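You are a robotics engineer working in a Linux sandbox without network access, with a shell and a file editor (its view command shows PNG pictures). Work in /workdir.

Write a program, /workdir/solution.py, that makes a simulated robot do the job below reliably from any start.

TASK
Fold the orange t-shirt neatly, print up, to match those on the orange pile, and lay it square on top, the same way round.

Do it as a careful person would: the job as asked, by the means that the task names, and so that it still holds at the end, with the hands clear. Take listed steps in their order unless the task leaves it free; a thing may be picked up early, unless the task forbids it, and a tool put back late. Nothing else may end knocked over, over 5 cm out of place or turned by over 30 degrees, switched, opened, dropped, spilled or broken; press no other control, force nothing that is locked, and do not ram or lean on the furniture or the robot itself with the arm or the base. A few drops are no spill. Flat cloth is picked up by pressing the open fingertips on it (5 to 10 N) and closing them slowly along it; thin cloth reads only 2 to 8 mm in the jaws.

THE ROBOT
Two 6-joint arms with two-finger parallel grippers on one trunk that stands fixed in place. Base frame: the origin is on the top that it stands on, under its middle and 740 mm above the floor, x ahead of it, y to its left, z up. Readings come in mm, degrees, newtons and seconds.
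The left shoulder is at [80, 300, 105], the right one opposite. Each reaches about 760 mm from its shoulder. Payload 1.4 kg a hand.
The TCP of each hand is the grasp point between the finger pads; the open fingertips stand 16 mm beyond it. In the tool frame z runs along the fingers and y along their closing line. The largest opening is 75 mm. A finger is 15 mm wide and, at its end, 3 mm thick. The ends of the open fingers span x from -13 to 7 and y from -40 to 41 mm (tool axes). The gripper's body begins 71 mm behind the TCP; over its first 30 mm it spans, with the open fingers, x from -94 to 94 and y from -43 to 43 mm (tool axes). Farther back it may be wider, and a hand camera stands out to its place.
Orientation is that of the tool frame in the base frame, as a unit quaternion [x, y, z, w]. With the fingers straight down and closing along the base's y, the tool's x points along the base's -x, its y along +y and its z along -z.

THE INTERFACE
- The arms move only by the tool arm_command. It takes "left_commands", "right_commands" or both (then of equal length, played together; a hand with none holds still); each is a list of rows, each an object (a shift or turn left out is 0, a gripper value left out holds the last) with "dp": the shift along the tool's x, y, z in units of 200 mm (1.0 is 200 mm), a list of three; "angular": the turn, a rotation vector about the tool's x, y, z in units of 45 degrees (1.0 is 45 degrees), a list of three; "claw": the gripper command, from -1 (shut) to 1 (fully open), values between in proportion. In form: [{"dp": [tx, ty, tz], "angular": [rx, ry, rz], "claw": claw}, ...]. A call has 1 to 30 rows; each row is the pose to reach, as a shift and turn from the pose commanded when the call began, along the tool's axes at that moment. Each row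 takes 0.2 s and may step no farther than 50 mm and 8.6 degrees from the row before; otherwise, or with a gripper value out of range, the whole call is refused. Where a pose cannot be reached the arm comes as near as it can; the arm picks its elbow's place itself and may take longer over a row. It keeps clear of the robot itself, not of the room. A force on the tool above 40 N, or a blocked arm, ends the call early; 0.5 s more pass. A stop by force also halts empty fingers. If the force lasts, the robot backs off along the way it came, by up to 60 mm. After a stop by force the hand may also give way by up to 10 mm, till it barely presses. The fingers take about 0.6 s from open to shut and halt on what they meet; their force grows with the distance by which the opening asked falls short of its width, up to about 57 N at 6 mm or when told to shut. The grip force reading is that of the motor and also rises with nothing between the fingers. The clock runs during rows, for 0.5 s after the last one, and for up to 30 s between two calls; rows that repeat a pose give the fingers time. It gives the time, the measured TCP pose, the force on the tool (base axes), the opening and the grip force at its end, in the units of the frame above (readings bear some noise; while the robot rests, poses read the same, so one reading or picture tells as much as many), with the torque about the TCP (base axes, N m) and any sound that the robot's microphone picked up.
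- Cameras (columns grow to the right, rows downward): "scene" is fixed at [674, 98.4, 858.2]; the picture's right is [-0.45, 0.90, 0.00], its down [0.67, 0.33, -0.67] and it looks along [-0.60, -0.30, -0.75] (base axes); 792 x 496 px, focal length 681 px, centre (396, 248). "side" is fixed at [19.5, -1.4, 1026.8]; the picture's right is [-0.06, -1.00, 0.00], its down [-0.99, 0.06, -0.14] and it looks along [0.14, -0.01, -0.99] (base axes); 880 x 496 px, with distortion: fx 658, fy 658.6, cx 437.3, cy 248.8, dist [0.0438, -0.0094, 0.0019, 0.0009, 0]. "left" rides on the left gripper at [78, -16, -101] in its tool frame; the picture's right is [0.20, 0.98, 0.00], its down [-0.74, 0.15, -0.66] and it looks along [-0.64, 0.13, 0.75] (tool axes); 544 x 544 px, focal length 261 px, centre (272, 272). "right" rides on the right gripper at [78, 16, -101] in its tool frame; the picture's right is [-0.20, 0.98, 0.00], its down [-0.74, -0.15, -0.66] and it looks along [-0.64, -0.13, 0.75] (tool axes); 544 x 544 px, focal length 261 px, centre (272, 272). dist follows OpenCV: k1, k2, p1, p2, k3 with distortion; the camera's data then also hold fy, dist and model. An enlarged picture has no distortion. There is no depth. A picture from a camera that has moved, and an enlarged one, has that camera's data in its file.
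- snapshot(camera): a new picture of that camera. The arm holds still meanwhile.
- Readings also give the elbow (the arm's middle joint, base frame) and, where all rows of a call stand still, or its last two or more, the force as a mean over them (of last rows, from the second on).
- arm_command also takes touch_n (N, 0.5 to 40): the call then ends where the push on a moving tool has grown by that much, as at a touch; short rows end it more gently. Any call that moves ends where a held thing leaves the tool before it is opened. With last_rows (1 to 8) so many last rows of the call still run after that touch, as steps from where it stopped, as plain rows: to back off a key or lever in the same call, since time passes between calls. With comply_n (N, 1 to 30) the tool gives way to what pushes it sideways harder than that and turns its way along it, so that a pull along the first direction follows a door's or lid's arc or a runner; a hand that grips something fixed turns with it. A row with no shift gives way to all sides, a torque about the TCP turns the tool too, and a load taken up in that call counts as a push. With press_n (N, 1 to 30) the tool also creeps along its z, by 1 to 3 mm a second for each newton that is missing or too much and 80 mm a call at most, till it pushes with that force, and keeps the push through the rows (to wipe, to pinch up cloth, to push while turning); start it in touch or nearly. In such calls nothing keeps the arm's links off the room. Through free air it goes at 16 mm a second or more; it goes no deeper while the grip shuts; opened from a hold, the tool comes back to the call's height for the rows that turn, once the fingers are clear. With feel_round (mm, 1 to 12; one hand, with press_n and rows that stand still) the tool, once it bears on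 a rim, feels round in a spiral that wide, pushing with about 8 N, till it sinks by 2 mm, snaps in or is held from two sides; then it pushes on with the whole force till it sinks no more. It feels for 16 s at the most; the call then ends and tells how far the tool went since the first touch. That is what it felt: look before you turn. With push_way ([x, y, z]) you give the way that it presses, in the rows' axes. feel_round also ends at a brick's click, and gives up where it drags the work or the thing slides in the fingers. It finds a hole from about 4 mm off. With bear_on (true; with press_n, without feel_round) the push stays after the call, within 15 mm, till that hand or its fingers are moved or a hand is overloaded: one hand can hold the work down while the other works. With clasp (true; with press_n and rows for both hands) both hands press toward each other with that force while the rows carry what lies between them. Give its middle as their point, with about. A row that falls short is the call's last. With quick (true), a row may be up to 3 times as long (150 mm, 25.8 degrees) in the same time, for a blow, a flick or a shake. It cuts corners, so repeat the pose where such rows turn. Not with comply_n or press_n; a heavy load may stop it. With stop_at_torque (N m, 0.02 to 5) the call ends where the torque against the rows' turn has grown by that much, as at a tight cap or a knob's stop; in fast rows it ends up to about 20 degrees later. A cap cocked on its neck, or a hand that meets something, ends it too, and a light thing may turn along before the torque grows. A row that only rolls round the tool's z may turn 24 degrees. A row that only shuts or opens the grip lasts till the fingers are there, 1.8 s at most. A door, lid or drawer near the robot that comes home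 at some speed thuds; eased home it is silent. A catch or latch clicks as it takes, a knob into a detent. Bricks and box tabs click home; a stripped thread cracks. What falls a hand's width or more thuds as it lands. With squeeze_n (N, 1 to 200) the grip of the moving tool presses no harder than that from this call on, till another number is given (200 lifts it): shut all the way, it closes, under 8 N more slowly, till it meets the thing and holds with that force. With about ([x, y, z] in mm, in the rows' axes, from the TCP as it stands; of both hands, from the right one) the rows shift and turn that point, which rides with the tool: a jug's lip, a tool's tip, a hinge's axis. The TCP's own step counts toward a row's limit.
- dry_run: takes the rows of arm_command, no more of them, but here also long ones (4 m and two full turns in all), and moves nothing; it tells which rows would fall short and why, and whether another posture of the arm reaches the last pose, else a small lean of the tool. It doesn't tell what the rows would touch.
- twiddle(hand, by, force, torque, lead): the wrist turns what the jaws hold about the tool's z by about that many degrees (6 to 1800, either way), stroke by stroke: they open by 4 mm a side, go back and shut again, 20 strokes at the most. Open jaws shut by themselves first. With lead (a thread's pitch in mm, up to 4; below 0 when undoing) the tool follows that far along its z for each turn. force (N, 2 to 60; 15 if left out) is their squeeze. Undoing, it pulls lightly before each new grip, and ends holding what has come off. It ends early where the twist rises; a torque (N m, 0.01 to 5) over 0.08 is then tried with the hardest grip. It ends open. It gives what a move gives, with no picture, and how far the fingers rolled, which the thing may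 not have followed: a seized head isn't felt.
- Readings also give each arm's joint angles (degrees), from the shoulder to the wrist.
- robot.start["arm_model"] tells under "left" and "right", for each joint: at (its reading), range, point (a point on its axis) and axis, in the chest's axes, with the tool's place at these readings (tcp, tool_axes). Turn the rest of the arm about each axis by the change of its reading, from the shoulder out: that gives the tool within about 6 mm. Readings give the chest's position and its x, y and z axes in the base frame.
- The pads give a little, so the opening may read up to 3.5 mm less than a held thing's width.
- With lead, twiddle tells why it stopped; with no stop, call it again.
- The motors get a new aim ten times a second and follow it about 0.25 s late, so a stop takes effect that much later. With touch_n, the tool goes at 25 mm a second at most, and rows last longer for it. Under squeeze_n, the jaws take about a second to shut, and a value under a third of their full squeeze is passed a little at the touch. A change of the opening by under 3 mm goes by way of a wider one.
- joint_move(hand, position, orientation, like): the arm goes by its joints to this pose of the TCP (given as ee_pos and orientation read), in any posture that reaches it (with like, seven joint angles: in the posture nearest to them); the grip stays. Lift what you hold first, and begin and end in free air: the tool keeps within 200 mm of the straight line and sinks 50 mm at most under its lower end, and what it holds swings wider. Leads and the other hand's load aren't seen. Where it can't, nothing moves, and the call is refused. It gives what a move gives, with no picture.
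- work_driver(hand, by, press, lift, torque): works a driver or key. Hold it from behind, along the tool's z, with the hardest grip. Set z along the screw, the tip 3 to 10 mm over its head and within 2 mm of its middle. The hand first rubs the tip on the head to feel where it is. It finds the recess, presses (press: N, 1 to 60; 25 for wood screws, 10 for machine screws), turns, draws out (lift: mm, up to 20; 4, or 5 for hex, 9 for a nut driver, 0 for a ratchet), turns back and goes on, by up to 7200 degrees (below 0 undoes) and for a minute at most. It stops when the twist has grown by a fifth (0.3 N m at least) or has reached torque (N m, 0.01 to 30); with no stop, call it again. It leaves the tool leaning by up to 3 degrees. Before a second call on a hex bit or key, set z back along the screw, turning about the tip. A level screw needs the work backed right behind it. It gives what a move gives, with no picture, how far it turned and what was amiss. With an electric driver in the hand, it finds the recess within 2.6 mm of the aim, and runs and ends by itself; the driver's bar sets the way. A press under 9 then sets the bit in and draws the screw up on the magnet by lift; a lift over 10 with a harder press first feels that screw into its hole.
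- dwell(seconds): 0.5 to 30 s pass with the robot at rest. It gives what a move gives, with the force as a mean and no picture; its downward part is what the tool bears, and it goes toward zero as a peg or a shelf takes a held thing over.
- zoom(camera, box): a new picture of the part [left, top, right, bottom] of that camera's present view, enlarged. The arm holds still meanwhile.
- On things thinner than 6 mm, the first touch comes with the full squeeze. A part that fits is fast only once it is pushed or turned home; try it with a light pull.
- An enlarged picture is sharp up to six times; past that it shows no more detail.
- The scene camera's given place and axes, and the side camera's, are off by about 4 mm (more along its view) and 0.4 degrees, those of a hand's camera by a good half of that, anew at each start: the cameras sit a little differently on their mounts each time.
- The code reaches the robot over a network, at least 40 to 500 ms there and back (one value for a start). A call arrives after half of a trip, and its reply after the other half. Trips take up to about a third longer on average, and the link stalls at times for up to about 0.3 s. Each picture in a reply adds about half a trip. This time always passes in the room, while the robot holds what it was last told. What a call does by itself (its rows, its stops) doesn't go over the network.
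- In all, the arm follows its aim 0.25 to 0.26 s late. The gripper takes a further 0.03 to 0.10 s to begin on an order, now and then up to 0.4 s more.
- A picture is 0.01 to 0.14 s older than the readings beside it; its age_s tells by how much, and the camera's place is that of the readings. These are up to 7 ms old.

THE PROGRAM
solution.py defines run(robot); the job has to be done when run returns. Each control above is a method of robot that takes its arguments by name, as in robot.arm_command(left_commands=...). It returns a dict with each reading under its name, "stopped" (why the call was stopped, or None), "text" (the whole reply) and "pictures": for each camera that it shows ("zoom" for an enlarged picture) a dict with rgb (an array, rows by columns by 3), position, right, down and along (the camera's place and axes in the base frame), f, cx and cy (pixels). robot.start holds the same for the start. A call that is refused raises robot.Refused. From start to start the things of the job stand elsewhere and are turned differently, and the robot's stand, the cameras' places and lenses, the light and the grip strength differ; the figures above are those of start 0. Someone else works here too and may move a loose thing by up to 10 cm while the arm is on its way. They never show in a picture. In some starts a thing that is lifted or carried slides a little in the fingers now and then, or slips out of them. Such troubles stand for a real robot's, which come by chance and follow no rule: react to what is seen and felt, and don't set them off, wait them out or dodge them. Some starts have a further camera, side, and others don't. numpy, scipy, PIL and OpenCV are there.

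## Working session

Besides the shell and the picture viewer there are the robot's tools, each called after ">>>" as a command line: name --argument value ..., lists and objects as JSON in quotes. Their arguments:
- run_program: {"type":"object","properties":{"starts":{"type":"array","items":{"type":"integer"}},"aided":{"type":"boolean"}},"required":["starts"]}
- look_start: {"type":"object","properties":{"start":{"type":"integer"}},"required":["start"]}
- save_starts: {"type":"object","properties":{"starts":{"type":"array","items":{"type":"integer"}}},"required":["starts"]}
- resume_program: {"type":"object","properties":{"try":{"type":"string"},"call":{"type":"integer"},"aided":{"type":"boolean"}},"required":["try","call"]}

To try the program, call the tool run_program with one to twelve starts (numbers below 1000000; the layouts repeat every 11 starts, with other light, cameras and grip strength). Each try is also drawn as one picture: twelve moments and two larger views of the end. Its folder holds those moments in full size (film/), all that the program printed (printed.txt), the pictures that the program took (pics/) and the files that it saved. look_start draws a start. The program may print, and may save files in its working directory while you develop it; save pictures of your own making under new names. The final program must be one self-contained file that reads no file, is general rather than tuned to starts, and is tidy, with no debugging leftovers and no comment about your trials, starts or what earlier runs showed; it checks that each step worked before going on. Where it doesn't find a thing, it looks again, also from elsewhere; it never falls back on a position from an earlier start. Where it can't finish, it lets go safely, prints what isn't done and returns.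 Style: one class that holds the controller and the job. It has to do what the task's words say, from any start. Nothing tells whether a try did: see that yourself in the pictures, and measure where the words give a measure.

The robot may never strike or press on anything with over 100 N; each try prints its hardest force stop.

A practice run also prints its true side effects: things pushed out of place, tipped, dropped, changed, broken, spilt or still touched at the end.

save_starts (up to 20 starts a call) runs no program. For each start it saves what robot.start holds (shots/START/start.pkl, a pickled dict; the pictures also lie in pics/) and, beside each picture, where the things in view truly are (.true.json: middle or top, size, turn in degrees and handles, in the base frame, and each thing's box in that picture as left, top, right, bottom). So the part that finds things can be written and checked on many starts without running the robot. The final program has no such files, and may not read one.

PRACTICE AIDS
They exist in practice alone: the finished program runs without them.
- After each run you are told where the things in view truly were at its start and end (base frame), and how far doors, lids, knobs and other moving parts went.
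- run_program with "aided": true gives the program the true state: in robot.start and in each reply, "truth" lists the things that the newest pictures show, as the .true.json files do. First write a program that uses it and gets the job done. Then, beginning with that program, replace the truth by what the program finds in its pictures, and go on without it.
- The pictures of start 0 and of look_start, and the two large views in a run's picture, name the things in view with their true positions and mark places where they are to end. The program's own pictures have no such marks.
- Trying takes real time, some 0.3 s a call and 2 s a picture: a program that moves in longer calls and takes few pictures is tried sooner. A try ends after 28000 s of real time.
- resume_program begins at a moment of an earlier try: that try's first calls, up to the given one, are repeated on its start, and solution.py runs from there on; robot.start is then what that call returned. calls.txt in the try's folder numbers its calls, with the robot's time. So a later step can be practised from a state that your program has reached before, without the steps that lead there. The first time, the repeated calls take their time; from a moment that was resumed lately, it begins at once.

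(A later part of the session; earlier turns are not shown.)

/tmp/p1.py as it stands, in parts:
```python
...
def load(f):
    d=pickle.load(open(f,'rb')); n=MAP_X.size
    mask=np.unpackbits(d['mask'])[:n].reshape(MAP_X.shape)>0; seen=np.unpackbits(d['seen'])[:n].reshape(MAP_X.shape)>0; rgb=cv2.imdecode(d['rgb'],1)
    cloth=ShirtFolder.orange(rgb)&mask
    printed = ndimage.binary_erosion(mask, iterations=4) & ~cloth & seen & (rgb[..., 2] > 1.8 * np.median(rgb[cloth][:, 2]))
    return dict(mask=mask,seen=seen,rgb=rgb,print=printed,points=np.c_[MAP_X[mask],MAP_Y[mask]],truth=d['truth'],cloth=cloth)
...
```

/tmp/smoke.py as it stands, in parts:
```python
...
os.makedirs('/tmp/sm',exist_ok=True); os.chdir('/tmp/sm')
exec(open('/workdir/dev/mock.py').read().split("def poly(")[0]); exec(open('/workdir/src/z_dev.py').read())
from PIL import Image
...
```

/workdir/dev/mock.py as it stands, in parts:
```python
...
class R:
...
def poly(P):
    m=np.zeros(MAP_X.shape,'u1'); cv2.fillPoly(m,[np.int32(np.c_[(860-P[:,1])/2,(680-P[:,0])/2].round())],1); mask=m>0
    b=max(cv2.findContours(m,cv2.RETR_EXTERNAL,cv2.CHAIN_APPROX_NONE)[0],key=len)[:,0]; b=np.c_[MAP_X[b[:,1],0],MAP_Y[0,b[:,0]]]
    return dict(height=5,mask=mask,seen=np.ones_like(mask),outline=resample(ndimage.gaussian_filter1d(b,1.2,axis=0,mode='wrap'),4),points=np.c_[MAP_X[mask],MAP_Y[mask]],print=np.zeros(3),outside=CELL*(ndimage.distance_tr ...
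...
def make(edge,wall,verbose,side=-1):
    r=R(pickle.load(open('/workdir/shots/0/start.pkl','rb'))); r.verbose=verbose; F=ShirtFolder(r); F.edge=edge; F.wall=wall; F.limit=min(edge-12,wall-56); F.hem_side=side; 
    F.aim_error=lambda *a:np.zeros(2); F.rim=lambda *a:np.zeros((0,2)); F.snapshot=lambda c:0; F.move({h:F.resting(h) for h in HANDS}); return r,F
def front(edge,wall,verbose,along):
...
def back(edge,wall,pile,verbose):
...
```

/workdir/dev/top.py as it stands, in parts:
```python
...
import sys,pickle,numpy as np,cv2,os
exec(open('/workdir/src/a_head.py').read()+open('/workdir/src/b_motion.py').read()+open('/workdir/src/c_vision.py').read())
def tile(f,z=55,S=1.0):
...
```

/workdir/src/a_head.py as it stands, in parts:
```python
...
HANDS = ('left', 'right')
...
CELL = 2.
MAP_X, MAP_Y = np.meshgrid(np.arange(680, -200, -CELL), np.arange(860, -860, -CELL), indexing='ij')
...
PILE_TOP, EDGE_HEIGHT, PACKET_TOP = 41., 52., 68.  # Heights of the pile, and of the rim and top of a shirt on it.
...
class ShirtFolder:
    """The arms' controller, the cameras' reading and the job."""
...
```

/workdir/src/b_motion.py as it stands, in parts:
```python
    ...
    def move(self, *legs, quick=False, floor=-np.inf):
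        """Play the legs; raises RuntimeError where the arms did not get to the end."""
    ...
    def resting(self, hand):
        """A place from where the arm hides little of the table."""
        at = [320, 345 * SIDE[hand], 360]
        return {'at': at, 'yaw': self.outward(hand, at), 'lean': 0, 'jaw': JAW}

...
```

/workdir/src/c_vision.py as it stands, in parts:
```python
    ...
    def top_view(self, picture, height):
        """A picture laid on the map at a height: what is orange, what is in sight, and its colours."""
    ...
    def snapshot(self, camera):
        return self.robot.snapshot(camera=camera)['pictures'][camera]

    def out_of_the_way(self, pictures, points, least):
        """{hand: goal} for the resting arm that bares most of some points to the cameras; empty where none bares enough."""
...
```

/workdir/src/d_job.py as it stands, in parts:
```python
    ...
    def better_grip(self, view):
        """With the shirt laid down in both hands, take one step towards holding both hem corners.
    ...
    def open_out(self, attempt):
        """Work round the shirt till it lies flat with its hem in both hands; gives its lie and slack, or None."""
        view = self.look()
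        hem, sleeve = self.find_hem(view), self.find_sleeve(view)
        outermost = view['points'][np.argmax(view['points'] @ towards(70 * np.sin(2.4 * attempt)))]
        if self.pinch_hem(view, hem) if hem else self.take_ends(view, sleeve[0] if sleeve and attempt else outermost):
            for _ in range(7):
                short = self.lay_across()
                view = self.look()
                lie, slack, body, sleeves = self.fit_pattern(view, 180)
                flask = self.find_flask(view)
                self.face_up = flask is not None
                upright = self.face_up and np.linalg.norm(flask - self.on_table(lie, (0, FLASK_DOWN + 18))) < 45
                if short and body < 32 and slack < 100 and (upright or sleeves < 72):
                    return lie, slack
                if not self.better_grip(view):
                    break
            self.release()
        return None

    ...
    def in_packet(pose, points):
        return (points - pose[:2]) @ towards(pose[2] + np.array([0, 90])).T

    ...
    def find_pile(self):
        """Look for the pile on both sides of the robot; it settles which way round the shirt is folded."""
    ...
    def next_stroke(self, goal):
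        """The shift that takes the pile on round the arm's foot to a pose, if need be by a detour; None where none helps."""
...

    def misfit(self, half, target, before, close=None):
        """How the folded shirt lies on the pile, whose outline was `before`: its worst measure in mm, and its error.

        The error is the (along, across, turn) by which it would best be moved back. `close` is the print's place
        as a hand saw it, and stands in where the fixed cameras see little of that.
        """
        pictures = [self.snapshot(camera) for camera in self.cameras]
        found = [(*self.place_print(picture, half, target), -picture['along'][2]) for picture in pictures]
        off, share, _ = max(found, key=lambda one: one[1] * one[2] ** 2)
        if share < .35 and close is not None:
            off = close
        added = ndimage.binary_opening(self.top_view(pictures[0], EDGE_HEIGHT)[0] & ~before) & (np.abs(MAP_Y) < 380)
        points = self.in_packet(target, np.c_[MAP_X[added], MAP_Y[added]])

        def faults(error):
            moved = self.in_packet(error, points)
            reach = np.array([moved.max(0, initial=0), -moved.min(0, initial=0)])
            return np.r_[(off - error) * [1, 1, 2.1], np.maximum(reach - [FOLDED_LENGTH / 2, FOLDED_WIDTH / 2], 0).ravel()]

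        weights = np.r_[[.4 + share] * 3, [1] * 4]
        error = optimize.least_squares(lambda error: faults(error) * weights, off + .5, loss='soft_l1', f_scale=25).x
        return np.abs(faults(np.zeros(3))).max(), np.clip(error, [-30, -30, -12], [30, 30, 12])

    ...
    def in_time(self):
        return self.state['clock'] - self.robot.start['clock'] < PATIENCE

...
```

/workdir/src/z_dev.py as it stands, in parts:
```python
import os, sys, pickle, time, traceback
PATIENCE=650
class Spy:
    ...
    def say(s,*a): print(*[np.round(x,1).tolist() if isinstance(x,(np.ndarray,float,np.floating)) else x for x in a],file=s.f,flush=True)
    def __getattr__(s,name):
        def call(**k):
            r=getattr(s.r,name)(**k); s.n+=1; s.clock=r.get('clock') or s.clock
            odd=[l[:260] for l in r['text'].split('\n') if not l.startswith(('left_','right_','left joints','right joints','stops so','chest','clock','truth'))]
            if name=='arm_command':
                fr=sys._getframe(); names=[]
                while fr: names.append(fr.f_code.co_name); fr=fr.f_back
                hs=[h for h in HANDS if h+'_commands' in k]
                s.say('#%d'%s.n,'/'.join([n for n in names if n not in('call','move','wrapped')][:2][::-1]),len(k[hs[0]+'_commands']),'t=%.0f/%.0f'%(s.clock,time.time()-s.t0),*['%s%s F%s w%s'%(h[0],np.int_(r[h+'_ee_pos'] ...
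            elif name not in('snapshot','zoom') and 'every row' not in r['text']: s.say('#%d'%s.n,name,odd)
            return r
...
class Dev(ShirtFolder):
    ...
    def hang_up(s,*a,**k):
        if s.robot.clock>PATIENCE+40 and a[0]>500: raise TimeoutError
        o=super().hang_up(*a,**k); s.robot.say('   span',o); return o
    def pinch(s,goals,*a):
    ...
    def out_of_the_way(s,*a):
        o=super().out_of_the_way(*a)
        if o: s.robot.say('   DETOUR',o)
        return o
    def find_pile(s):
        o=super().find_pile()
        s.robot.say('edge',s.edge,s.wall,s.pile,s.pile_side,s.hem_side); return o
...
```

```bash
cd /workdir; for d in shots/*; do n=$(ls $d/pics | grep -c '_side.png$'); [ $n = 0 ] && echo -n "$d "; done; echo; ls shots | wc -l; for d in runs/*_start*; do [ -d $d/pics ] && n=$(ls $d/pics | grep -c '_side.png$') && [ $n = 0 ] && echo -n "$d "; done; echo; python3 - <<'EOF'
import json,glob,numpy as np
for d in sorted(glob.glob('/workdir/runs/03[89]_start*')):
    o=[]
    for c in('scene','side'):
        f=sorted(glob.glob(d+'/pics/*_%s.json'%c))
        if f:
            j=json.load(open(f[0])); o+=[c,np.int_(j['position']).tolist(),np.round(j['along'],2).tolist(),int(j['f'])]
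    print(d[-11:],*o)
EOF
```

```text
40

038_start53 scene [9, 542, 807] [0.24, -0.63, -0.74] 681 side [173, -57, 1030] [-0.0, 0.11, -0.99] 483
038_start54 scene [145, 516, 846] [0.04, -0.58, -0.82] 644 side [303, -72, 1017] [-0.18, 0.08, -0.98] 464
038_start55 scene [-11, -703, 619] [0.26, 0.82, -0.51] 681 side [-45, -74, 1009] [0.28, 0.01, -0.96] 588
038_start56 scene [320, 518, 834] [-0.22, -0.54, -0.82] 513 side [-9, 21, 1014] [0.21, 0.02, -0.98] 658
038_start57 scene [-84, -505, 802] [0.36, 0.57, -0.74] 681 side [-7, 229, 975] [0.17, -0.39, -0.91] 658
038_start58 scene [-18, -703, 608] [0.28, 0.81, -0.52] 681 side [247, 179, 1013] [0.02, -0.15, -0.99] 511
038_start59 scene [121, -652, 691] [0.12, 0.77, -0.63] 681 side [256, 2, 1019] [0.05, -0.03, -1.0] 471
038_start60 scene [80, 640, 724] [0.14, -0.74, -0.65] 681 side [293, 53, 1023] [-0.03, -0.01, -1.0] 409
038_start61 scene [59, -593, 772] [0.16, 0.66, -0.74] 681 side [458, -132, 971] [-0.32, 0.28, -0.9] 658
038_start62 scene [-379, -445, 626] [0.71, 0.47, -0.52] 681 side [406, -242, 962] [-0.23, 0.36, -0.91] 658
038_start63 scene [137, 491, 868] [0.04, -0.55, -0.84] 653 side [290, -195, 999] [-0.01, 0.22, -0.97] 530
038_start64 scene [211, 548, 824] [-0.05, -0.6, -0.8] 597 side [36, -62, 1018] [0.26, 0.01, -0.97] 480
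039_start65 scene [13, 632, 707] [0.25, -0.74, -0.62] 681 side [187, -104, 1023] [0.09, 0.08, -0.99] 584
039_start66 scene [47, 644, 721] [0.17, -0.72, -0.67] 681 side [264, -95, 1027] [0.01, 0.13, -0.99] 555
039_start67 scene [206, 610, 765] [-0.04, -0.69, -0.72] 580 side [243, -116, 1023] [-0.01, 0.04, -1.0] 451
039_start68 scene [-67, -601, 713] [0.33, 0.67, -0.66] 681 side [193, -152, 1016] [-0.02, 0.21, -0.98] 467
039_start69 scene [-20, -483, 854] [0.27, 0.55, -0.79] 681 side [333, 131, 1009] [-0.14, -0.22, -0.96] 388
039_start70 scene [-73, 533, 760] [0.38, -0.61, -0.7] 681 side [82, -453, 1274] [0.12, 0.38, -0.92] 658
039_start71 scene [77, 578, 791] [0.14, -0.67, -0.73] 681 side [238, -69, 1029] [-0.1, 0.08, -0.99] 428
039_start72 scene [32, 668, 675] [0.21, -0.78, -0.59] 681 side [281, 200, 1002] [-0.01, -0.2, -0.98] 598
039_start73 scene [122, 619, 749] [0.08, -0.71, -0.7] 662 side [166, -66, 1029] [0.03, 0.01, -1.0] 564
039_start74 scene [61, -621, 738] [0.16, 0.69, -0.71] 681 side [121, 142, 1017] [0.16, -0.22, -0.96] 658
039_start75 scene [72, 497, 858] [0.15, -0.57, -0.81] 681 side [98, -277, 980] [0.03, 0.38, -0.93] 658
039_start76 scene [5, -531, 812] [0.24, 0.6, -0.76] 681 side [36, 156, 1002] [0.2, -0.1, -0.97] 596
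```

```bash
cd /workdir; cat > /tmp/e2.py <<'EOF'
V='/workdir/src/c_vision.py'; J='/workdir/src/d_job.py'
def rep(f,a,b):
    s=open(f).read(); assert s.count(a)==1,(s.count(a),a); open(f,'w').write(s.replace(a,b))
rep(J,'''    def misfit(self, half''','''    def creases(self, picture, pose):
        """The area of thin shadows on the shirt on the pile, but for its collar and the side that the hands take."""
        cloth, _, rgb = self.top_view(picture, PACKET_TOP)
        along, across = np.moveaxis(self.in_packet(pose, np.dstack([MAP_X, MAP_Y])), -1, 0)
        top = ndimage.binary_erosion(cloth, iterations=4) & (np.abs(along + 30) < 75) & (np.abs(self.hem_side * across - 26) < 62)
        shade = ndimage.gaussian_filter(np.log(rgb[..., 0] + 4.), .8)
        around = np.minimum(ndimage.grey_closing(shade, size=9), ndimage.median_filter(shade, 15))
        return np.count_nonzero(top & (around - shade > .16)) * CELL ** 2

    def misfit(self, half''')
rep(J,"""        return np.abs(faults(np.zeros(3))).max(), np.clip(""","""        worst = max(*np.abs(faults(np.zeros(3))), self.creases(pictures[0], target) / 12)
        return worst, np.clip(""")
rep(J,"""its worst measure in mm, and its error.

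        The error is""","""its worst measure in mm, and its error.

        Creases count as a misfit too. The error is""")
EOF
python3 /tmp/e2.py; grep -n -A6 'def misfit' src/d_job.py
cat > /tmp/det.py <<'EOF'
import os,sys,pickle,json,glob
exec(open('/workdir/dev/mock.py').read().split("def poly(")[0])
from PIL import Image
def pic(f):
    j=json.load(open(f[:-4]+'.json')); j={k:np.array(v) if isinstance(v,list) else v for k,v in j.items()}; j['rgb']=np.array(Image.open(f).convert('RGB')); return j
r=R(pickle.load(open('/workdir/shots/0/start.pkl','rb'))); r.verbose=False; F=ShirtFolder(r); F.move({h:F.resting(h) for h in HANDS})
P=np.dstack([MAP_X,MAP_Y,0*MAP_X+8])
for s in sys.argv[1:]:
    D='/workdir/runs/039_start%s/'%s; o=[]
    for f in sorted(glob.glob(D+'v*_measure.pkl')+glob.glob(D+'v*_turn*.pkl')+glob.glob(D+'v*_find_mid*.pkl')+glob.glob(D+'v*_open_out.pkl')[:1]):
        n=int(os.path.basename(f)[1:4]); g=[x for x in sorted(glob.glob(D+'pics/*_side.png')) if int(os.path.basename(x)[:3])<=n][-1]
        p=pic(g); mask=np.unpackbits(pickle.load(open(f,'rb'))['mask'])[:MAP_X.size].reshape(MAP_X.shape)>0
        _,seen,_=F.top_view(p,8); w=ndimage.binary_dilation(mask,iterations=4)&~seen
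        a=F.out_of_the_way([p],P[w],400) if w.sum()>400 else {}
        o.append('%s%d:%d%s'%(os.path.basename(f)[5],n,w.sum(),'*' if a else ''))
    print(s,*o)
EOF
cat dev/mock.py | head -8; python3 /tmp/det.py 65 66 67 68 69 70 > /tmp/o1 2>&1 & python3 /tmp/det.py 71 72 73 74 75 76 > /tmp/o2 2>&1; wait; cat /tmp/o1 /tmp/o2
```

```text
535:    def misfit(self, half, target, before, close=None):
536-        """How the folded shirt lies on the pile, whose outline was `before`: its worst measure in mm, and its error.
537-
538-        Creases count as a misfit too. The error is the (along, across, turn) by which it would best be moved back. `close` is the print's place
539-        as a hand saw it, and stands in where the fixed cameras see little of that.
540-        """
541-        pictures = [self.snapshot(camera) for camera in self.cameras]
"""kinematic stand-in: checks reach and arm-to-arm gaps of every planned move"""
import os,sys,pickle,numpy as np
exec(''.join(open('/workdir/src/'+f).read() for f in ('a_head.py','b_motion.py','c_vision.py','d_job.py')))
class R:
    Refused=KeyError
    def __init__(s,st): s.start=st; s.p={h:(np.array(st[h+'_ee_pos']),Rotation.from_quat(st[h+'_orientation']).as_matrix()) for h in HANDS}; s.t=0; s.span=500; s.verbose=True
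    def dry_run(s,**k):
        n=len(next(iter(k.values()))); B={}
65 o49:0 t113:0 m130:0 t175:0 t199:0 t222:0 t246:0 t323:0 m340:0 m364:0 m415:0
66 o47:0 t137:0 m154:0 m178:0 m228:0
67 o62:0 t265:0 m282:0 m308:0 m372:0
68 o18:0 t92:0 m109:0 m132:0 m197:0
69 o45:0 t80:0 m97:0 m123:0
70 f113:4202* m134:567* m162:8110* f258:3641* m279:564* m307:9675* o353:2495*
71 o47:0 t94:0 m111:0 m135:0 m199:0
72 o69:0 f118:0 m135:0 m158:0 m210:0
73 o65:0 f97:0 m116:0 m140:0 f357:0 m376:0 m401:0 m452:0
74 t79:0 m98:0 o106:0 t284:0 m301:0 m325:0 m376:0
75 o70:0 t76:0 m93:1056 t202:0 m219:701 m245:0 f334:0 m351:0 m376:0 m427:0
76 o62:0 t241:0 m258:0 m282:0 m333:0
```

```bash
cd /workdir; python3 - <<'EOF'
J='/workdir/src/d_job.py'
s=open(J).read()
a=s[s.index("        Creases count as a misfit too."):s.index('        """\n        pictures = [self.snapshot(camera) for camera in self.cameras]\n        found = [(*self.place_print')]
s=s.replace(a,"""        Creases count as a misfit too. The error is the (along, across, turn) by which it would best be moved back.
        `close` is the print's place as a hand saw it, and stands in where the fixed cameras see little of that.
""")
open(J,'w').write(s)
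EOF
cat dev/mockx.py; (ONLY="0 1 2 3 4 5" timeout 500 python3 dev/mockx.py > /tmp/o1 2>&1 &  ONLY="6 7 8 9 10" timeout 500 python3 dev/mockx.py > /tmp/o2 2>&1; wait); cut -c1-250 /tmp/o1 /tmp/o2 | tail -60
```

```text
"""kinematic check of the whole job"""
exec(open('/workdir/dev/mock.py').read().split("def front(")[0])
np.set_printoptions(precision=1,suppress=True,legacy='1.25')
C=ShirtFolder
fmt=lambda g:[(h,np.int_(v['at']).tolist(),int(v['yaw']),np.int_(v['lean']).tolist()) for h,v in g.items()]
ka=C.keep_apart
def keep_apart(s,stops):
    o=ka(s,stops); B={h:solve_arm(h,np.array([g[h]['at'] for g in o]),tool_axes(np.array([g[h]['yaw'] for g in o]),np.array([g[h]['lean'] for g in o])))[1] for h in HANDS}
    print('   ka',len(o),'gap',int(np.diag(arm_gaps(B['left'],B['right'])).min()),'lean',[int(max(np.linalg.norm(g[h]['lean']) for g in o)) for h in HANDS],fmt(o[-1])); return o
C.keep_apart=keep_apart
pi=C.pinch
def pinch(s,g,*a): print('   pinch',fmt(g),'gap',int(arm_gaps(*(solve_arm(h,*(p[None] for p in s.sent[h]))[1] for h in HANDS))[0,0])); return pi(s,g,*a)
C.pinch=pinch
def whole(edge,wall,pile,down,verbose,tilt=0,back=True,front=True):
    r,F=make(edge,wall,verbose); F.limit=edge-(12 if wall>1e4 else 56)
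    T=dict(pile=np.array(pile,float),err=np.array([4,-8,2.]),top=None)
    F.snapshot=lambda c:dict(position=np.array([0,0,1e5])); F.top_view=lambda p,h:(MAP_Y*pile[1]>0,);F.aim_error=lambda h,v,sp:-.8*F.aim[h][4:6]; ft=F.feel_table; F.feel_table=lambda h,g:(ft(h,g),5)[1]
    def rp(p,near,top):
        P=T['pile'] if T['top'] is None else np.r_[F.on_packet(T['pile'],T['top']),T['pile'][2]+T['top'][2]]
        return F.on_packet(P,FLASK),P[2],F.on_packet(P,np.array(list(product((-122,0,122),(-107,107)))).T[...,None])
    F.read_print=rp; pu=F.push
    def push(b,e):
        w=unit((e-b['at'])[:2]); d=np.linalg.norm(e-b['at'])-35; print('   push',int(heading(w)),int(d),'skew',int(wrap(heading(w)-F.pile[2],90)),'lean',int(round(np.linalg.norm(b['lean'])*np.sign(b['lean']@w))),'yaw',int(b['yaw']),'from',F.pile); pu(b,e); T['pile'][:2]+=d*w
    F.push=push
    F.look=lambda *a:poly(F.on_table(T['lie'],T['shape'])); F.read_lie=lambda v,d:T['lie'].copy()
    F.find_pile()
    if 'H' in os.environ: F.HX,F.HY,F.HT=map(float,os.environ['H'].split())
    far=min(edge-5,wall-80,500)
    r.span=340; assert F.pinch_any({'left':([F.limit-10,150],-135),'right':([F.limit-10,-150],135)}); F.lay_across()
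    T['lie']=np.array([far+(20 if down else 45),20,180+tilt]); T['shape']=full; r.span=300
    F.find_flask=lambda v:(1 if down else None)
    ld=F.lay_down
    def lay_down(span,path,turn=0):
        ld(span,path,turn)
        if path[0][2]<200: T['shape']=clip(-999,999,240); return
        d=down+turn+tilt/2; T['lie']=np.r_[path[-1][:2]-224*towards(d),d]; T['shape']=clip(-999,999,244)
    F.lay_down=lay_down; fs=F.fold_sides
    def fold_sides(hold,target,path,height=0,*c):
        o=fs(hold,target,path,height,*c); T['lie']=np.r_[F.on_packet(target,(122,0)),target[2]+180]; T['shape']=clip(*sorted((105*hold['side'],-170*hold['side'])),244)*[-1,1]*[-1,1]
        if height: P=target+T['err']; T['top']=np.r_[F.in_packet(T['pile'],P[:2]),P[2]-T['pile'][2]]
        return o
    F.fold_sides=fold_sides; M=iter([(30,np.array([10,-15,6.])),(20,np.array([10,-5,-3.])),(5,None),(5,None)]); F.misfit=lambda *a:next(M); F.sight_pile=lambda:(F.pile,None)
    F.face_up=bool(down); half=F.halve(T["lie"].copy(),30); print('  half',half['pose'],half['length'],half['flask'])
    half=F.set_aside(half); print('  aside',half['pose'],half['view']['points'].min(0),half['view']['points'].max(0))
    if back:
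        F.RELAY=float(os.environ.get('RELAY',20))
        print('  stack',F.stack(half),F.pile); print('  back',F.return_pile(),T['pile'],int(r.t))
if __name__=='__main__':
    import traceback
    for i in map(int,os.environ.get('ONLY','0 1 2 3 4 5 6 7 8 9 10').split()):
        for down in map(int,os.environ.get('DOWN','180').split()):
            print('==',i,PILES[i],down)
            try: whole(*PILES[i],down,bool(os.environ.get('V')),float(os.environ.get('TILT',0)),not os.environ.get('FRONT'))
            except (RuntimeError,AssertionError) as e: print('ERR',traceback.format_exc()[-500:])
  aside [353. 138.  90.] [184.  18.] [458. 262.]
   push 75 214 skew -14 lean 5 yaw -91 from [ 240. -520.   -1.]
   push 82 175 skew -7 lean 5 yaw -91 from [ 295.6 -312.6   -1. ]
   pinch [('left', [255, 210, 70], 82, [-2, -19]), ('right', [256, 44, 70], 90, [0, 30])] gap 59
   ka 27 gap 64 lean [76, 72] [('left', [408, -9, 93], -8, [-6, -26]), ('right', [208, -16, 92], 0, [26, 22])]
  stack True [ 320.  -138.6   -1. ]
   push -98 212 skew -7 lean 5 yaw 89 from [ 320.  -138.6   -1. ]
   push -105 178 skew -14 lean 5 yaw 88 from [ 290.5 -348.6   -1. ]
  back True [ 244.3 -521.1   -1. ] 301
== 8 (600, 600, (176, -505, 17)) 180
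   pinch [('left', [530, 145, 70], -125, [11, 16]), ('right', [526, -146, 70], -24, [27, -12])] gap 69
   pinch [('left', [293, 148, 70], -89, [0, -10]), ('right', [293, -108, 70], 90, [0, 10])] gap 66
  half [291.2  51.4  25.2] 239.06183324431413 38.307311628214535
   pinch [('left', [408, 0, 70], 21, [9, 3]), ('right', [259, -69, 70], 17, [38, 11])] gap 28
   ka 23 gap 60 lean [55, 56] [('left', [477, 225, 53], 86, [4, -12]), ('right', [476, 26, 52], 82, [8, 28])]
  aside [353. 138.  90.] [184.  18.] [458. 262.]
   push 16 193 skew 0 lean 5 yaw -162 from [ 176. -505.   17.]
   push 92 150 skew -14 lean 5 yaw -72 from [ 361.3 -448.3   17. ]
   push 93 123 skew -14 lean 5 yaw -72 from [ 353.4 -298.    17. ]
   pinch [('left', [256, 207, 70], -90, [0, -25]), ('right', [256, 44, 70], 90, [0, 30])] gap 60
   ka 25 gap 65 lean [65, 70] [('left', [391, -25, 93], -147, [-2, -24]), ('right', [201, -90, 92], 17, [30, 17])]
  stack True [ 347. -175.   17.]
   push -100 165 skew -27 lean 5 yaw 106 from [ 347. -175.   17.]
   push -100 135 skew -27 lean 5 yaw 107 from [ 315.4 -337.4   17. ]
   push -163 118 skew 0 lean -5 yaw 17 from [ 289.6 -470.3   17. ]
  back True [ 176. -505.   17.] 355
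== 9 (600, 600, (111, -567, -20)) 180
   pinch [('left', [530, 145, 70], -125, [11, 16]), ('right', [526, -146, 70], -24, [27, -12])] gap 69
   pinch [('left', [293, 148, 70], -89, [0, -10]), ('right', [293, -108, 70], 90, [0, 10])] gap 66
  half [291.2  51.4  25.2] 239.06183324431413 38.307311628214535
   pinch [('left', [408, 0, 70], 21, [9, 3]), ('right', [259, -69, 70], 17, [38, 11])] gap 28
   ka 23 gap 60 lean [55, 56] [('left', [477, 225, 53], 86, [4, -12]), ('right', [476, 26, 52], 82, [8, 28])]
  aside [353. 138.  90.] [184.  18.] [458. 262.]
   push -13 75 skew 6 lean 5 yaw -200 from [ 111. -567.  -20.]
   push 70 233 skew 0 lean 5 yaw -109 from [ 184.8 -584.   -20. ]
   push 70 191 skew 0 lean 5 yaw -109 from [ 264.6 -364.6  -20. ]
   pinch [('left', [255, 210, 70], 82, [-2, -19]), ('right', [256, 44, 70], 90, [0, 30])] gap 59
   ka 29 gap 57 lean [86, 72] [('left', [452, -88, 91], -27, [1, -43]), ('right', [264, -32, 92], -19, [32, 12])]
  stack True [ 330. -185.  -20.]
   push -109 233 skew 0 lean 5 yaw 70 from [ 330. -185.  -20.]
   push -110 191 skew 0 lean 5 yaw 69 from [ 250.1 -404.5  -20. ]
   push 167 75 skew 7 lean 5 yaw -20 from [ 184.8 -584.   -20. ]
  back True [ 111. -567.  -20.] 362
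== 10 (600, 600, (180, -536, 30)) 180
   pinch [('left', [530, 145, 70], -125, [11, 16]), ('right', [526, -146, 70], -24, [27, -12])] gap 69
   pinch [('left', [293, 148, 70], -89, [0, -10]), ('right', [293, -108, 70], 90, [0, 10])] gap 66
  half [291.2  51.4  25.2] 239.06183324431413 38.307311628214535
   pinch [('left', [408, 0, 70], 21, [9, 3]), ('right', [259, -69, 70], 17, [38, 11])] gap 28
   ka 23 gap 60 lean [55, 56] [('left', [477, 225, 53], 86, [4, -12]), ('right', [476, 26, 52], 82, [8, 28])]
  aside [353. 138.  90.] [184.  18.] [458. 262.]
   push 36 156 skew 6 lean 5 yaw -150 from [ 180. -536.   30.]
   push 36 128 skew 6 lean 5 yaw -150 from [ 305.  -441.8   30. ]
   push 106 171 skew -13 lean 0 yaw -60 from [ 407.2 -364.8   30. ]
   pinch [('left', [256, 207, 70], -90, [0, -25]), ('right', [256, 44, 70], 90, [0, 30])] gap 60
   ka 24 gap 68 lean [67, 70] [('left', [373, -43, 93], -150, [-13, -27]), ('right', [201, -149, 94], 30, [13, 17])]
  stack True [ 360. -200.   30.]
   push -87 156 skew -27 lean 5 yaw 119 from [ 360. -200.   30.]
   push -136 141 skew 13 lean -20 yaw 30 from [ 365.5 -356.9   30. ]
   push -136 116 skew 14 lean 5 yaw 30 from [ 263.5 -455.4   30. ]
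  back True [ 180. -536.   30.] 345
```

```bash
cd /workdir; grep -hE "==|ERR|Error|stack|back|push" /tmp/o1 | cut -c1-160; grep -hE "ERR|Error" /tmp/o2; (ONLY="0 1 4 7" DOWN=0 FRONT=1 timeout 500 python3 dev/mockx.py 2>&1 | grep -E "==|ERR|Error|aside" > /tmp/o3 & 
cat > /tmp/rt.py <<'EOF'
import time
exec(open('/workdir/dev/mock.py').read().split("def front(")[0])
r,F=make(550,550,False); F.limit=494; F.pile_side=-1
for p in ((358,-197,33),(375,-205,35),(345,-190,28),(360,-200,38),(385,-215,30)):
    F.pile=np.array(p,float); g=np.array([105,-536,33.]); o=[]; t=time.time()
    for _ in range(9):
        s=F.next_stroke(g)
        if s is None: break
        F.pile[:2]+=s*(.55 if np.linalg.norm(s)>215 else 1); o.append(np.int_(F.pile[:2]).tolist())
    print(p,o,round(time.time()-t,1))
EOF
python3 /tmp/rt.py; wait); cat /tmp/o3; python3 /tmp/smoke.py 2>&1 | tail -12
```

```text
== 0 (450, inf, (205, 520, 180)) 180
   push 0 77 skew 0 lean 5 yaw 180 from [205. 520. 180.]
   push -82 213 skew 7 lean 5 yaw 90 from [282.7 520.  180. ]
   push -82 174 skew 7 lean 5 yaw 90 from [308.7 308.2 180. ]
  stack True [330. 135. 180.]
   push 104 218 skew 14 lean 5 yaw -89 from [330. 135. 180.]
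   push 104 178 skew 14 lean 5 yaw -90 from [277.2 346.8 180. ]
   push 180 29 skew 0 lean 5 yaw 0 from [234. 520. 180.]
  back True [205. 520. 180.] 352
== 1 (550, 550, (106, -549, 30)) 180
   push 29 165 skew 0 lean 5 yaw -150 from [ 106. -549.   30.]
   push 29 135 skew 0 lean 5 yaw -150 from [ 249.5 -466.1   30. ]
   push 92 198 skew -28 lean 5 yaw -60 from [ 366.9 -398.4   30. ]
  stack True [ 360. -200.   30.]
   push -87 186 skew -27 lean 5 yaw -59 from [ 360. -200.   30.]
   push -122 160 skew 28 lean -25 yaw 30 from [ 366.5 -386.8   30. ]
   push 126 65 skew 7 lean -5 yaw -60 from [ 281.4 -523.1   30. ]
   push -149 156 skew 0 lean 0 yaw 29 from [ 241.8 -470.6   30. ]
  back True [ 106. -549.   30.] 362
== 2 (600, 600, (123, -561, 3)) 180
   push 10 185 skew 7 lean 5 yaw -176 from [ 123. -561.    3.]
   push 86 211 skew -7 lean 0 yaw -87 from [ 306.2 -528.7    3. ]
   push 86 173 skew -7 lean 5 yaw -86 from [ 320.9 -317.7    3. ]
  stack True [ 333. -145.    3.]
   push -100 229 skew -13 lean 5 yaw 93 from [ 333. -145.    3.]
   push -94 183 skew -7 lean 5 yaw 93 from [ 289.3 -370.     3. ]
   push -177 153 skew 0 lean 0 yaw 2 from [ 276.5 -553.     3. ]
  back True [ 123. -561.    3.] 363
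== 3 (600, 600, (192, -582, -13)) 180
   push 70 238 skew -7 lean 5 yaw -103 from [ 192. -582.  -13.]
   push 70 195 skew -7 lean 5 yaw -102 from [ 273.7 -357.5  -13. ]
  stack True [ 340.6 -173.8  -13. ]
   push -109 238 skew -6 lean 5 yaw 77 from [ 340.6 -173.8  -13. ]
   push -110 195 skew -7 lean 5 yaw 77 from [ 258.9 -398.3  -13. ]
  back True [ 192. -582.  -13.] 316
== 4 (497, inf, (271, 509, 182)) 180
   push -81 208 skew 7 lean 5 yaw 91 from [271. 509. 182.]
   push -81 170 skew 7 lean 5 yaw 92 from [303.6 303.3 182. ]
  stack True [330.2 135.  182. ]
   push 99 208 skew 7 lean 5 yaw -88 from [330.2 135.  182. ]
   push 99 170 skew 7 lean 5 yaw -87 from [297.7 340.7 182. ]
  back True [271. 509. 182.] 296
== 5 (600, 600, (187, -554, 31)) 180
   push 45 168 skew 14 lean 5 yaw -148 from [ 187. -554.   31.]
   push 37 130 skew 6 lean 5 yaw -149 from [ 305.9 -435.1   31. ]
   push 107 162 skew -14 lean 0 yaw -59 from [ 408.4 -355.    31. ]
  stack True [ 361. -200.   31.]
   push -59 37 skew 0 lean 5 yaw 121 from [ 361. -200.   31.]
   push -121 206 skew 28 lean -10 yaw 31 from [ 380.4 -232.2   31. ]
   push -121 168 skew 28 lean 5 yaw 30 from [ 274.  -409.2   31. ]
  back True [ 187. -554.   31.] 342
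(358, -197, 33) [[371, -255], [257, -460], [115, -552]] 0.2
(375, -205, 35) [[252, -426], [111, -544]] 0.1
(345, -190, 28) [[360, -367], [259, -506], [226, -456], [105, -536]] 0.3
(360, -200, 38) [[234, -426], [104, -535]] 0.1
(385, -215, 30) [[268, -426], [103, -533]] 0.2
== 0 (450, inf, (205, 520, 180)) 0
  aside [ 346. -142.   90.] [ 176. -262.] [452. -18.]
== 1 (550, 550, (106, -549, 30)) 0
  aside [353. 138.  90.] [184.  18.] [458. 262.]
== 4 (497, inf, (271, 509, 182)) 0
  aside [ 353. -142.   90.] [ 184. -262.] [458. -18.]
== 7 (600, 600, (240, -520, -1)) 0
  aside [353. 138.  90.] [184.  18.] [458. 262.]
[ 351.52723215 -180.18434851  -17.71008081]
lie 10 [0 1 0]
(np.float64(9.666666666666666), array([ 0.62671901,  1.39160912, -0.36177814]))
True
   JOINT MOVE
   JOINT MOVE
t 98.40000000000002
Not done: the shirt could not be folded neatly and is not on the pile.
   JOINT MOVE
   JOINT MOVE
t 103.20000000000003
The shirt lies folded on its pile.
```

```bash
cd /workdir; python3 - <<'EOF'
def rep(f,a,b):
    s=open(f).read(); assert s.count(a)==1,(s.count(a),a); open(f,'w').write(s.replace(a,b))
rep('src/d_job.py',"                if not self.better_grip(view):\n","                if not (self.in_time() and self.better_grip(view)):\n")
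rep('src/z_dev.py',"PATIENCE=650","PATIENCE=820")
rep('src/z_dev.py',"        if s.robot.clock>PATIENCE+40 and a[0]>500: raise TimeoutError\n","")
rep('src/z_dev.py',"    def find_pile(s):","    def creases(s,*a):\n        o=super().creases(*a); s.robot.say('   creases',o/12); return o\n    def find_pile(s):")
rep('src/z_dev.py',"s.robot.say('   DETOUR',o)","s.robot.say('   DETOUR',o,len(a[1]),a[2])")
rep('src/z_dev.py',"        def call(**k):\n","        def call(**k):\n            if s.clock>PATIENCE+480: raise TimeoutError\n")
EOF
python3 /tmp/smoke.py 2>&1 | tail -9; cp -r src src_v15; cat src/{a_head,b_motion,c_vision,d_job,z_dev}.py > solution.py; python3 -c "import ast;ast.parse(open('solution.py').read())"
```

```text
True
   JOINT MOVE
   JOINT MOVE
t 98.40000000000002
Not done: the shirt could not be folded neatly and is not on the pile.
   JOINT MOVE
   JOINT MOVE
t 103.20000000000003
The shirt lies folded on its pile.
```

>>> run_program --starts '[77,78,79,80,81,82,83,84,85,86,87,88]' --aided false

```text
start 77: the program ran to its end; ended at 492 s after 272 calls; force stops 0; side effects: none; picture: runs/040_start77/film.png
truly, at the start (base frame, mm): orange t-shirt middle [146.0, 12.0, 30.0], its own corners (two of the hem, then the upper outer ends) [[224.0, -6.0, 2.0], [156.0, 41.0, 4.0], [154.0, 98.0, 1.0], [205.0, -75.0, 1.0]], the middle of its top edge [46.0, 32.0, 9.0], 18% lying open; folded orange t-shirt middle [205.0, 520.0, 31.0], turned 90.0 degrees; folded orange t-shirt middle [196.0, 516.0, 10.0], turned 88.0 degrees
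truly, at the end (base frame, mm): orange t-shirt middle [216.0, 516.0, 53.0], its own corners (two of the hem, then the upper outer ends) [[130.0, 490.0, 43.0], [156.0, 502.0, 43.0], [221.0, 474.0, 42.0], [194.0, 559.0, 54.0]], the middle of its top edge [76.0, 495.0, 33.0], 30% lying open; folded orange t-shirt middle [210.0, 504.0, 31.0], turned 93.0 degrees; folded orange t-shirt middle [201.0, 503.0, 10.0], turned 93.0 degrees
lie 18 [7 2 7]
lie 19 [ 7 -3  3]
lie 15 [3 0 2]
lie 20 [9 3 2]
square True at 403
t 491.8
The shirt lies folded on its pile.

start 78: the program ran to its end; ended at 704 s after 401 calls; force stops 0; side effects: club pile was pushed out of place; club pile was pushed out of place; picture: runs/040_start78/film.png
truly, at the start (base frame, mm): orange t-shirt middle [162.0, -102.0, 30.0], its own corners (two of the hem, then the upper outer ends) [[82.0, -91.0, 2.0], [154.0, -132.0, 4.0], [160.0, -189.0, 1.0], [96.0, -20.0, 1.0]], the middle of its top edge [263.0, -115.0, 9.0], 18% lying open; folded orange t-shirt middle [112.0, -540.0, 10.0], turned -63.0 degrees; folded orange t-shirt middle [106.0, -549.0, 31.0], turned -60.0 degrees
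truly, at the end (base frame, mm): orange t-shirt middle [101.0, -546.0, 53.0], its own corners (two of the hem, then the upper outer ends) [[177.0, -585.0, 49.0], [145.0, -638.0, 43.0], [156.0, -550.0, 43.0], [77.0, -596.0, 51.0]], the middle of its top edge [181.0, -657.0, 43.0], 30% lying open; folded orange t-shirt middle [133.0, -543.0, 10.0], turned -103.0 degrees
lie 12 [8 7 0]
lie 7 [0 2 0]
lie 15 [-2  3  2]
square True at 583
t 703.8
The shirt lies folded on its pile.

start 79: the program ran to its end; ended at 541 s after 298 calls; force stops 0; side effects: none; picture: runs/040_start79/film.png
truly, at the start (base frame, mm): orange t-shirt middle [183.0, -132.0, 30.0], its own corners (two of the hem, then the upper outer ends) [[120.0, -82.0, 2.0], [161.0, -153.0, 4.0], [137.0, -205.0, 1.0], [168.0, -28.0, 1.0]], the middle of its top edge [264.0, -194.0, 9.0], 18% lying open; folded orange t-shirt middle [134.0, -554.0, 10.0], turned -89.0 degrees; folded orange t-shirt middle [123.0, -561.0, 31.0], turned -87.0 degrees
truly, at the end (base frame, mm): orange t-shirt middle [125.0, -567.0, 54.0], its own corners (two of the hem, then the upper outer ends) [[237.0, -477.0, 44.0], [227.0, -548.0, 43.0], [174.0, -538.0, 50.0], [120.0, -593.0, 51.0]], the middle of its top edge [241.0, -533.0, 51.0], 29% lying open; folded orange t-shirt middle [129.0, -551.0, 31.0], turned -80.0 degrees; folded orange t-shirt middle [145.0, -537.0, 10.0], turned -86.0 degrees
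lie 11 [8 0 1]
lie 13 [7 3 1]
square True at 409
Trouble 494: return_pile the fingers came down on the pile
t 540.7
The shirt lies folded on its pile.

start 80: the program ran to its end; ended at 517 s after 287 calls; force stops 0; side effects: none; picture: runs/040_start80/film.png
truly, at the start (base frame, mm): orange t-shirt middle [195.0, -38.0, 30.0], its own corners (two of the hem, then the upper outer ends) [[123.0, -3.0, 2.0], [179.0, -64.0, 4.0], [167.0, -120.0, 1.0], [158.0, 60.0, 1.0]], the middle of its top edge [288.0, -81.0, 9.0], 17% lying open; folded orange t-shirt middle [202.0, -584.0, 10.0], turned -105.0 degrees; folded orange t-shirt middle [192.0, -582.0, 31.0], turned -103.0 degrees
truly, at the end (base frame, mm): orange t-shirt middle [199.0, -597.0, 54.0], its own corners (two of the hem, then the upper outer ends) [[315.0, -606.0, 44.0], [297.0, -615.0, 43.0], [277.0, -595.0, 43.0], [170.0, -652.0, 56.0]], the middle of its top edge [316.0, -606.0, 51.0], 27% lying open; folded orange t-shirt middle [209.0, -591.0, 31.0], turned -108.0 degrees; folded orange t-shirt middle [212.0, -598.0, 10.0], turned -108.0 degrees
Trouble 78: prepare a move ended early (stopped in row 14 (left hand): the held thing left the tool; the commanded pose 
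lie 16 [16 11  0]
lie 6 [ 0  0 -1]
lie 12 [ 1  6 -1]
square True at 456
t 517.3
The shirt lies folded on its pile.

start 81: the program ran to its end; ended at 415 s after 211 calls; force stops 0; side effects: none; picture: runs/040_start81/film.png
truly, at the start (base frame, mm): orange t-shirt middle [198.0, 67.0, 30.0], its own corners (two of the hem, then the upper outer ends) [[278.0, 77.0, 2.0], [198.0, 98.0, 4.0], [178.0, 151.0, 1.0], [282.0, 4.0, 1.0]], the middle of its top edge [97.0, 53.0, 9.0], 17% lying open; folded orange t-shirt middle [271.0, 509.0, 31.0], turned 92.0 degrees; folded orange t-shirt middle [263.0, 504.0, 10.0], turned 89.0 degrees; flash card pack middle [319.0, -685.0, 9.0], turned 97.0 degrees
truly, at the end (base frame, mm): orange t-shirt middle [284.0, 496.0, 54.0], its own corners (two of the hem, then the upper outer ends) [[177.0, 457.0, 45.0], [186.0, 510.0, 43.0], [292.0, 445.0, 42.0], [239.0, 527.0, 58.0]], the middle of its top edge [158.0, 501.0, 40.0], 28% lying open; folded orange t-shirt middle [290.0, 494.0, 31.0], turned 88.0 degrees; folded orange t-shirt middle [281.0, 496.0, 10.0], turned 88.0 degrees
lie 16 [-1 15  1]
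lie 12 [4 0 0]
lie 16 [4 0 2]
square True at 348
t 415.2
The shirt lies folded on its pile.

start 82: the program ran to its end; ended at 1002 s after 472 calls; force stops 0; side effects: none; picture: runs/040_start82/film.png
truly, at the start (base frame, mm): orange t-shirt middle [221.0, -67.0, 30.0], its own corners (two of the hem, then the upper outer ends) [[142.0, -79.0, 2.0], [222.0, -98.0, 4.0], [244.0, -150.0, 1.0], [135.0, -7.0, 1.0]], the middle of its top edge [322.0, -50.0, 9.0], 18% lying open; folded orange t-shirt middle [193.0, -545.0, 10.0], turned -62.0 degrees; folded orange t-shirt middle [187.0, -554.0, 31.0], turned -59.0 degrees
truly, at the end (base frame, mm): orange t-shirt middle [173.0, -575.0, 54.0], its own corners (two of the hem, then the upper outer ends) [[242.0, -441.0, 52.0], [177.0, -516.0, 43.0], [187.0, -533.0, 43.0], [207.0, -607.0, 60.0]], the middle of its top edge [279.0, -496.0, 46.0], 30% lying open; folded orange t-shirt middle [195.0, -561.0, 31.0], turned -57.0 degrees; folded orange t-shirt middle [192.0, -540.0, 10.0], turned -57.0 degrees
Trouble 410: prepare the shirt did not fold neatly in half
lie 14 [-7  7  0]
lie 8 [1 2 0]
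lie 10 [1 4 0]
square True at 889
t 1001.6
The shirt lies folded on its pile.

start 83: the program ran to its end; ended at 495 s after 281 calls; force stops 0; side effects: none; picture: runs/040_start83/film.png
truly, at the start (base frame, mm): orange t-shirt middle [213.0, -55.0, 30.0], its own corners (two of the hem, then the upper outer ends) [[132.0, -50.0, 2.0], [207.0, -85.0, 4.0], [218.0, -141.0, 1.0], [141.0, 22.0, 1.0]], the middle of its top edge [315.0, -59.0, 9.0], 18% lying open; folded orange t-shirt middle [217.0, -523.0, 10.0], turned -77.0 degrees; folded orange t-shirt middle [207.0, -536.0, 31.0], turned -74.0 degrees
truly, at the end (base frame, mm): orange t-shirt middle [179.0, -541.0, 52.0], its own corners (two of the hem, then the upper outer ends) [[281.0, -457.0, 46.0], [258.0, -524.0, 43.0], [226.0, -525.0, 43.0], [176.0, -581.0, 62.0]], the middle of its top edge [298.0, -492.0, 47.0], 29% lying open; folded orange t-shirt middle [207.0, -523.0, 31.0], turned -76.0 degrees; folded orange t-shirt middle [230.0, -492.0, 10.0], turned -79.0 degrees
lie 19 [12 -3  3]
lie 12 [ 0 -1  0]
lie 13 [ 0  0 -2]
square True at 414
t 494.8
The shirt lies folded on its pile.

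start 84: the program ran to its end; ended at 571 s after 319 calls; force stops 1, the hardest at 44 N; side effects: none; picture: runs/040_start84/film.png
truly, at the start (base frame, mm): orange t-shirt middle [207.0, -116.0, 30.0], its own corners (two of the hem, then the upper outer ends) [[134.0, -82.0, 2.0], [191.0, -142.0, 4.0], [180.0, -198.0, 1.0], [169.0, -19.0, 1.0]], the middle of its top edge [301.0, -158.0, 9.0], 18% lying open; folded orange t-shirt middle [248.0, -518.0, 10.0], turned -93.0 degrees; folded orange t-shirt middle [240.0, -520.0, 31.0], turned -91.0 degrees
truly, at the end (base frame, mm): orange t-shirt middle [247.0, -545.0, 56.0], its own corners (two of the hem, then the upper outer ends) [[348.0, -479.0, 57.0], [261.0, -486.0, 43.0], [310.0, -542.0, 44.0], [266.0, -584.0, 68.0]], the middle of its top edge [374.0, -553.0, 43.0], 29% lying open; folded orange t-shirt middle [251.0, -526.0, 31.0], turned -91.0 degrees; folded orange t-shirt middle [253.0, -530.0, 10.0], turned -94.0 degrees
lie 22 [-2 -2  1]
lie 20 [0 4 1]
lie 22 [-3  0  0]
lie 21 [ 3 -2  0]
lie 18 [ 8 -3 -1]
square True at 456
t 570.7
The shirt lies folded on its pile.

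start 85: the program ran to its end; ended at 534 s after 263 calls; force stops 0; side effects: none; picture: runs/040_start85/film.png
truly, at the start (base frame, mm): orange t-shirt middle [135.0, -49.0, 30.0], its own corners (two of the hem, then the upper outer ends) [[72.0, 1.0, 2.0], [113.0, -70.0, 4.0], [89.0, -122.0, 1.0], [120.0, 55.0, 1.0]], the middle of its top edge [216.0, -111.0, 9.0], 18% lying open; folded orange t-shirt middle [186.0, -492.0, 10.0], turned -76.0 degrees; folded orange t-shirt middle [176.0, -505.0, 31.0], turned -73.0 degrees
truly, at the end (base frame, mm): orange t-shirt middle [156.0, -515.0, 54.0], its own corners (two of the hem, then the upper outer ends) [[244.0, -477.0, 43.0], [272.0, -521.0, 43.0], [161.0, -497.0, 47.0], [183.0, -530.0, 48.0]], the middle of its top edge [277.0, -476.0, 43.0], 30% lying open; folded orange t-shirt middle [177.0, -511.0, 31.0], turned -73.0 degrees; folded orange t-shirt middle [189.0, -498.0, 10.0], turned -76.0 degrees
lie 6 [1 1 1]
lie 14 [0 6 0]
square True at 441
t 533.8
The shirt lies folded on its pile.

start 86: the program ran to its end; ended at 830 s after 373 calls; force stops 0; side effects: none; picture: runs/040_start86/film.png
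truly, at the start (base frame, mm): orange t-shirt middle [231.0, -126.0, 30.0], its own corners (two of the hem, then the upper outer ends) [[152.0, -138.0, 2.0], [232.0, -157.0, 4.0], [254.0, -209.0, 1.0], [145.0, -66.0, 1.0]], the middle of its top edge [332.0, -109.0, 9.0], 18% lying open; folded orange t-shirt middle [121.0, -565.0, 10.0], turned -113.0 degrees; folded orange t-shirt middle [111.0, -567.0, 31.0], turned -110.0 degrees
truly, at the end (base frame, mm): orange t-shirt middle [273.0, -20.0, 12.0], its own corners (two of the hem, then the upper outer ends) [[420.0, -224.0, 4.0], [479.0, 116.0, 10.0], [248.0, 246.0, 9.0], [215.0, -267.0, 4.0]], the middle of its top edge [253.0, -4.0, 6.0], 56% lying open
Trouble 159: prepare the shirt slipped from a hand
lie 45 [22 26  4]
lie 28 [21 24 10]
square False at 545
t 830.1
Not done: the shirt could not be folded neatly and is not on the pile.

start 87: the program ran to its end; ended at 854 s after 478 calls; force stops 0; side effects: none; picture: runs/040_start87/film.png
truly, at the start (base frame, mm): orange t-shirt middle [189.0, -148.0, 30.0], its own corners (two of the hem, then the upper outer ends) [[115.0, -117.0, 2.0], [174.0, -175.0, 4.0], [165.0, -232.0, 1.0], [147.0, -52.0, 1.0]], the middle of its top edge [284.0, -187.0, 9.0], 18% lying open; folded orange t-shirt middle [186.0, -527.0, 10.0], turned -62.0 degrees
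truly, at the end (base frame, mm): orange t-shirt middle [167.0, -525.0, 53.0], its own corners (two of the hem, then the upper outer ends) [[221.0, -476.0, 48.0], [298.0, -500.0, 43.0], [204.0, -466.0, 42.0], [200.0, -547.0, 49.0]], the middle of its top edge [253.0, -442.0, 43.0], 29% lying open; folded orange t-shirt middle [176.0, -509.0, 31.0], turned -55.0 degrees; folded orange t-shirt middle [176.0, -498.0, 10.0], turned -56.0 degrees
truly, parts that move: brown mailer right inner wall turns from 90 (shut) to 0 (open) degrees: 0 at the start, 0 to 0 on the way, 0 at the end
Trouble 303: prepare the shirt did not fold neatly in half
lie 46 [  7 -14  -4]
lie 28 [-1 11  4]
lie 20 [7 4 4]
lie 20 [7 3 1]
lie 10 [0 3 1]
square True at 756
t 854.0
The shirt lies folded on its pile.

start 88: the program ran to its end; ended at 892 s after 434 calls; force stops 0; side effects: none; picture: runs/040_start88/film.png
truly, at the start (base frame, mm): orange t-shirt middle [146.0, 12.0, 30.0], its own corners (two of the hem, then the upper outer ends) [[224.0, -6.0, 2.0], [156.0, 41.0, 4.0], [154.0, 98.0, 1.0], [205.0, -75.0, 1.0]], the middle of its top edge [46.0, 32.0, 9.0], 18% lying open; folded orange t-shirt middle [205.0, 520.0, 31.0], turned 90.0 degrees; folded orange t-shirt middle [196.0, 516.0, 10.0], turned 88.0 degrees
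truly, at the end (base frame, mm): orange t-shirt middle [235.0, 9.0, 11.0], its own corners (two of the hem, then the upper outer ends) [[307.0, 86.0, 13.0], [168.0, 226.0, 5.0], [421.0, 120.0, 9.0], [183.0, -211.0, 51.0]], the middle of its top edge [348.0, -144.0, 10.0], 51% lying open; folded orange t-shirt middle [205.0, 520.0, 31.0], turned 90.0 degrees; folded orange t-shirt middle [196.0, 516.0, 10.0], turned 88.0 degrees
Trouble 125: prepare a move ended early (stopped in row 8 (right hand): the held thing left the tool; the commanded pose 
Trouble 280: prepare the right hand cannot reach [ 214. -259.  307.   90.   48.   37.    0.]
Trouble 580: prepare the shirt did not fold neatly in half
Trouble 806: prepare the shirt did not fold neatly in half
t 891.9
Not done: the shirt could not be folded neatly and is not on the pile.
```

```bash
cd /workdir; cat dev/mm.py; python3 dev/mm.py $(for s in 77 78 79 80 81 82 83 84 85 86 87; do ls runs/040_start$s/m*.pkl | tail -1; done)
```

```text
# rectified views of the misfit checks
import sys,pickle,numpy as np,cv2
exec(''.join(open('/workdir/src/'+f).read() for f in ('a_head.py','b_motion.py','c_vision.py','d_job.py')))
out=[]
for f in sys.argv[1:]:
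    d=pickle.load(open(f,'rb')); s=ShirtFolder.__new__(ShirtFolder); T=d['target']; p=d['pics'][0]
    a,b=np.mgrid[170:-170:-.85,170:-170:-.85]; P=T[:2]+a[...,None]*towards(T[2])+b[...,None]*towards(T[2]+90)
    u,v,_=s.project(p,np.dstack([P,np.full(a.shape,EDGE_HEIGHT)])); im=cv2.remap(np.ascontiguousarray(p['rgb'][...,::-1]),u.astype('f4')-.5,v.astype('f4')-.5,cv2.INTER_CUBIC)
    im=np.clip(im*1.4,0,255).astype('u1')
    for m,c in((0,(0,255,0)),(15,(255,255,0))): cv2.rectangle(im,(int((170-107.5-m)/.85),int((170-122-m)/.85)),(int((170+107.5+m)/.85),int((170+122+m)/.85)),c,1)
    cv2.putText(im,f[-16:-4],(3,14),0,.5,(0,255,255),1); out.append(im)
n=4; out+=[out[0]*0]*(-len(out)%n)
cv2.imwrite('/workdir/v/m.jpg',np.vstack([np.hstack(out[i:i+n]) for i in range(0,len(out),n)]))
```

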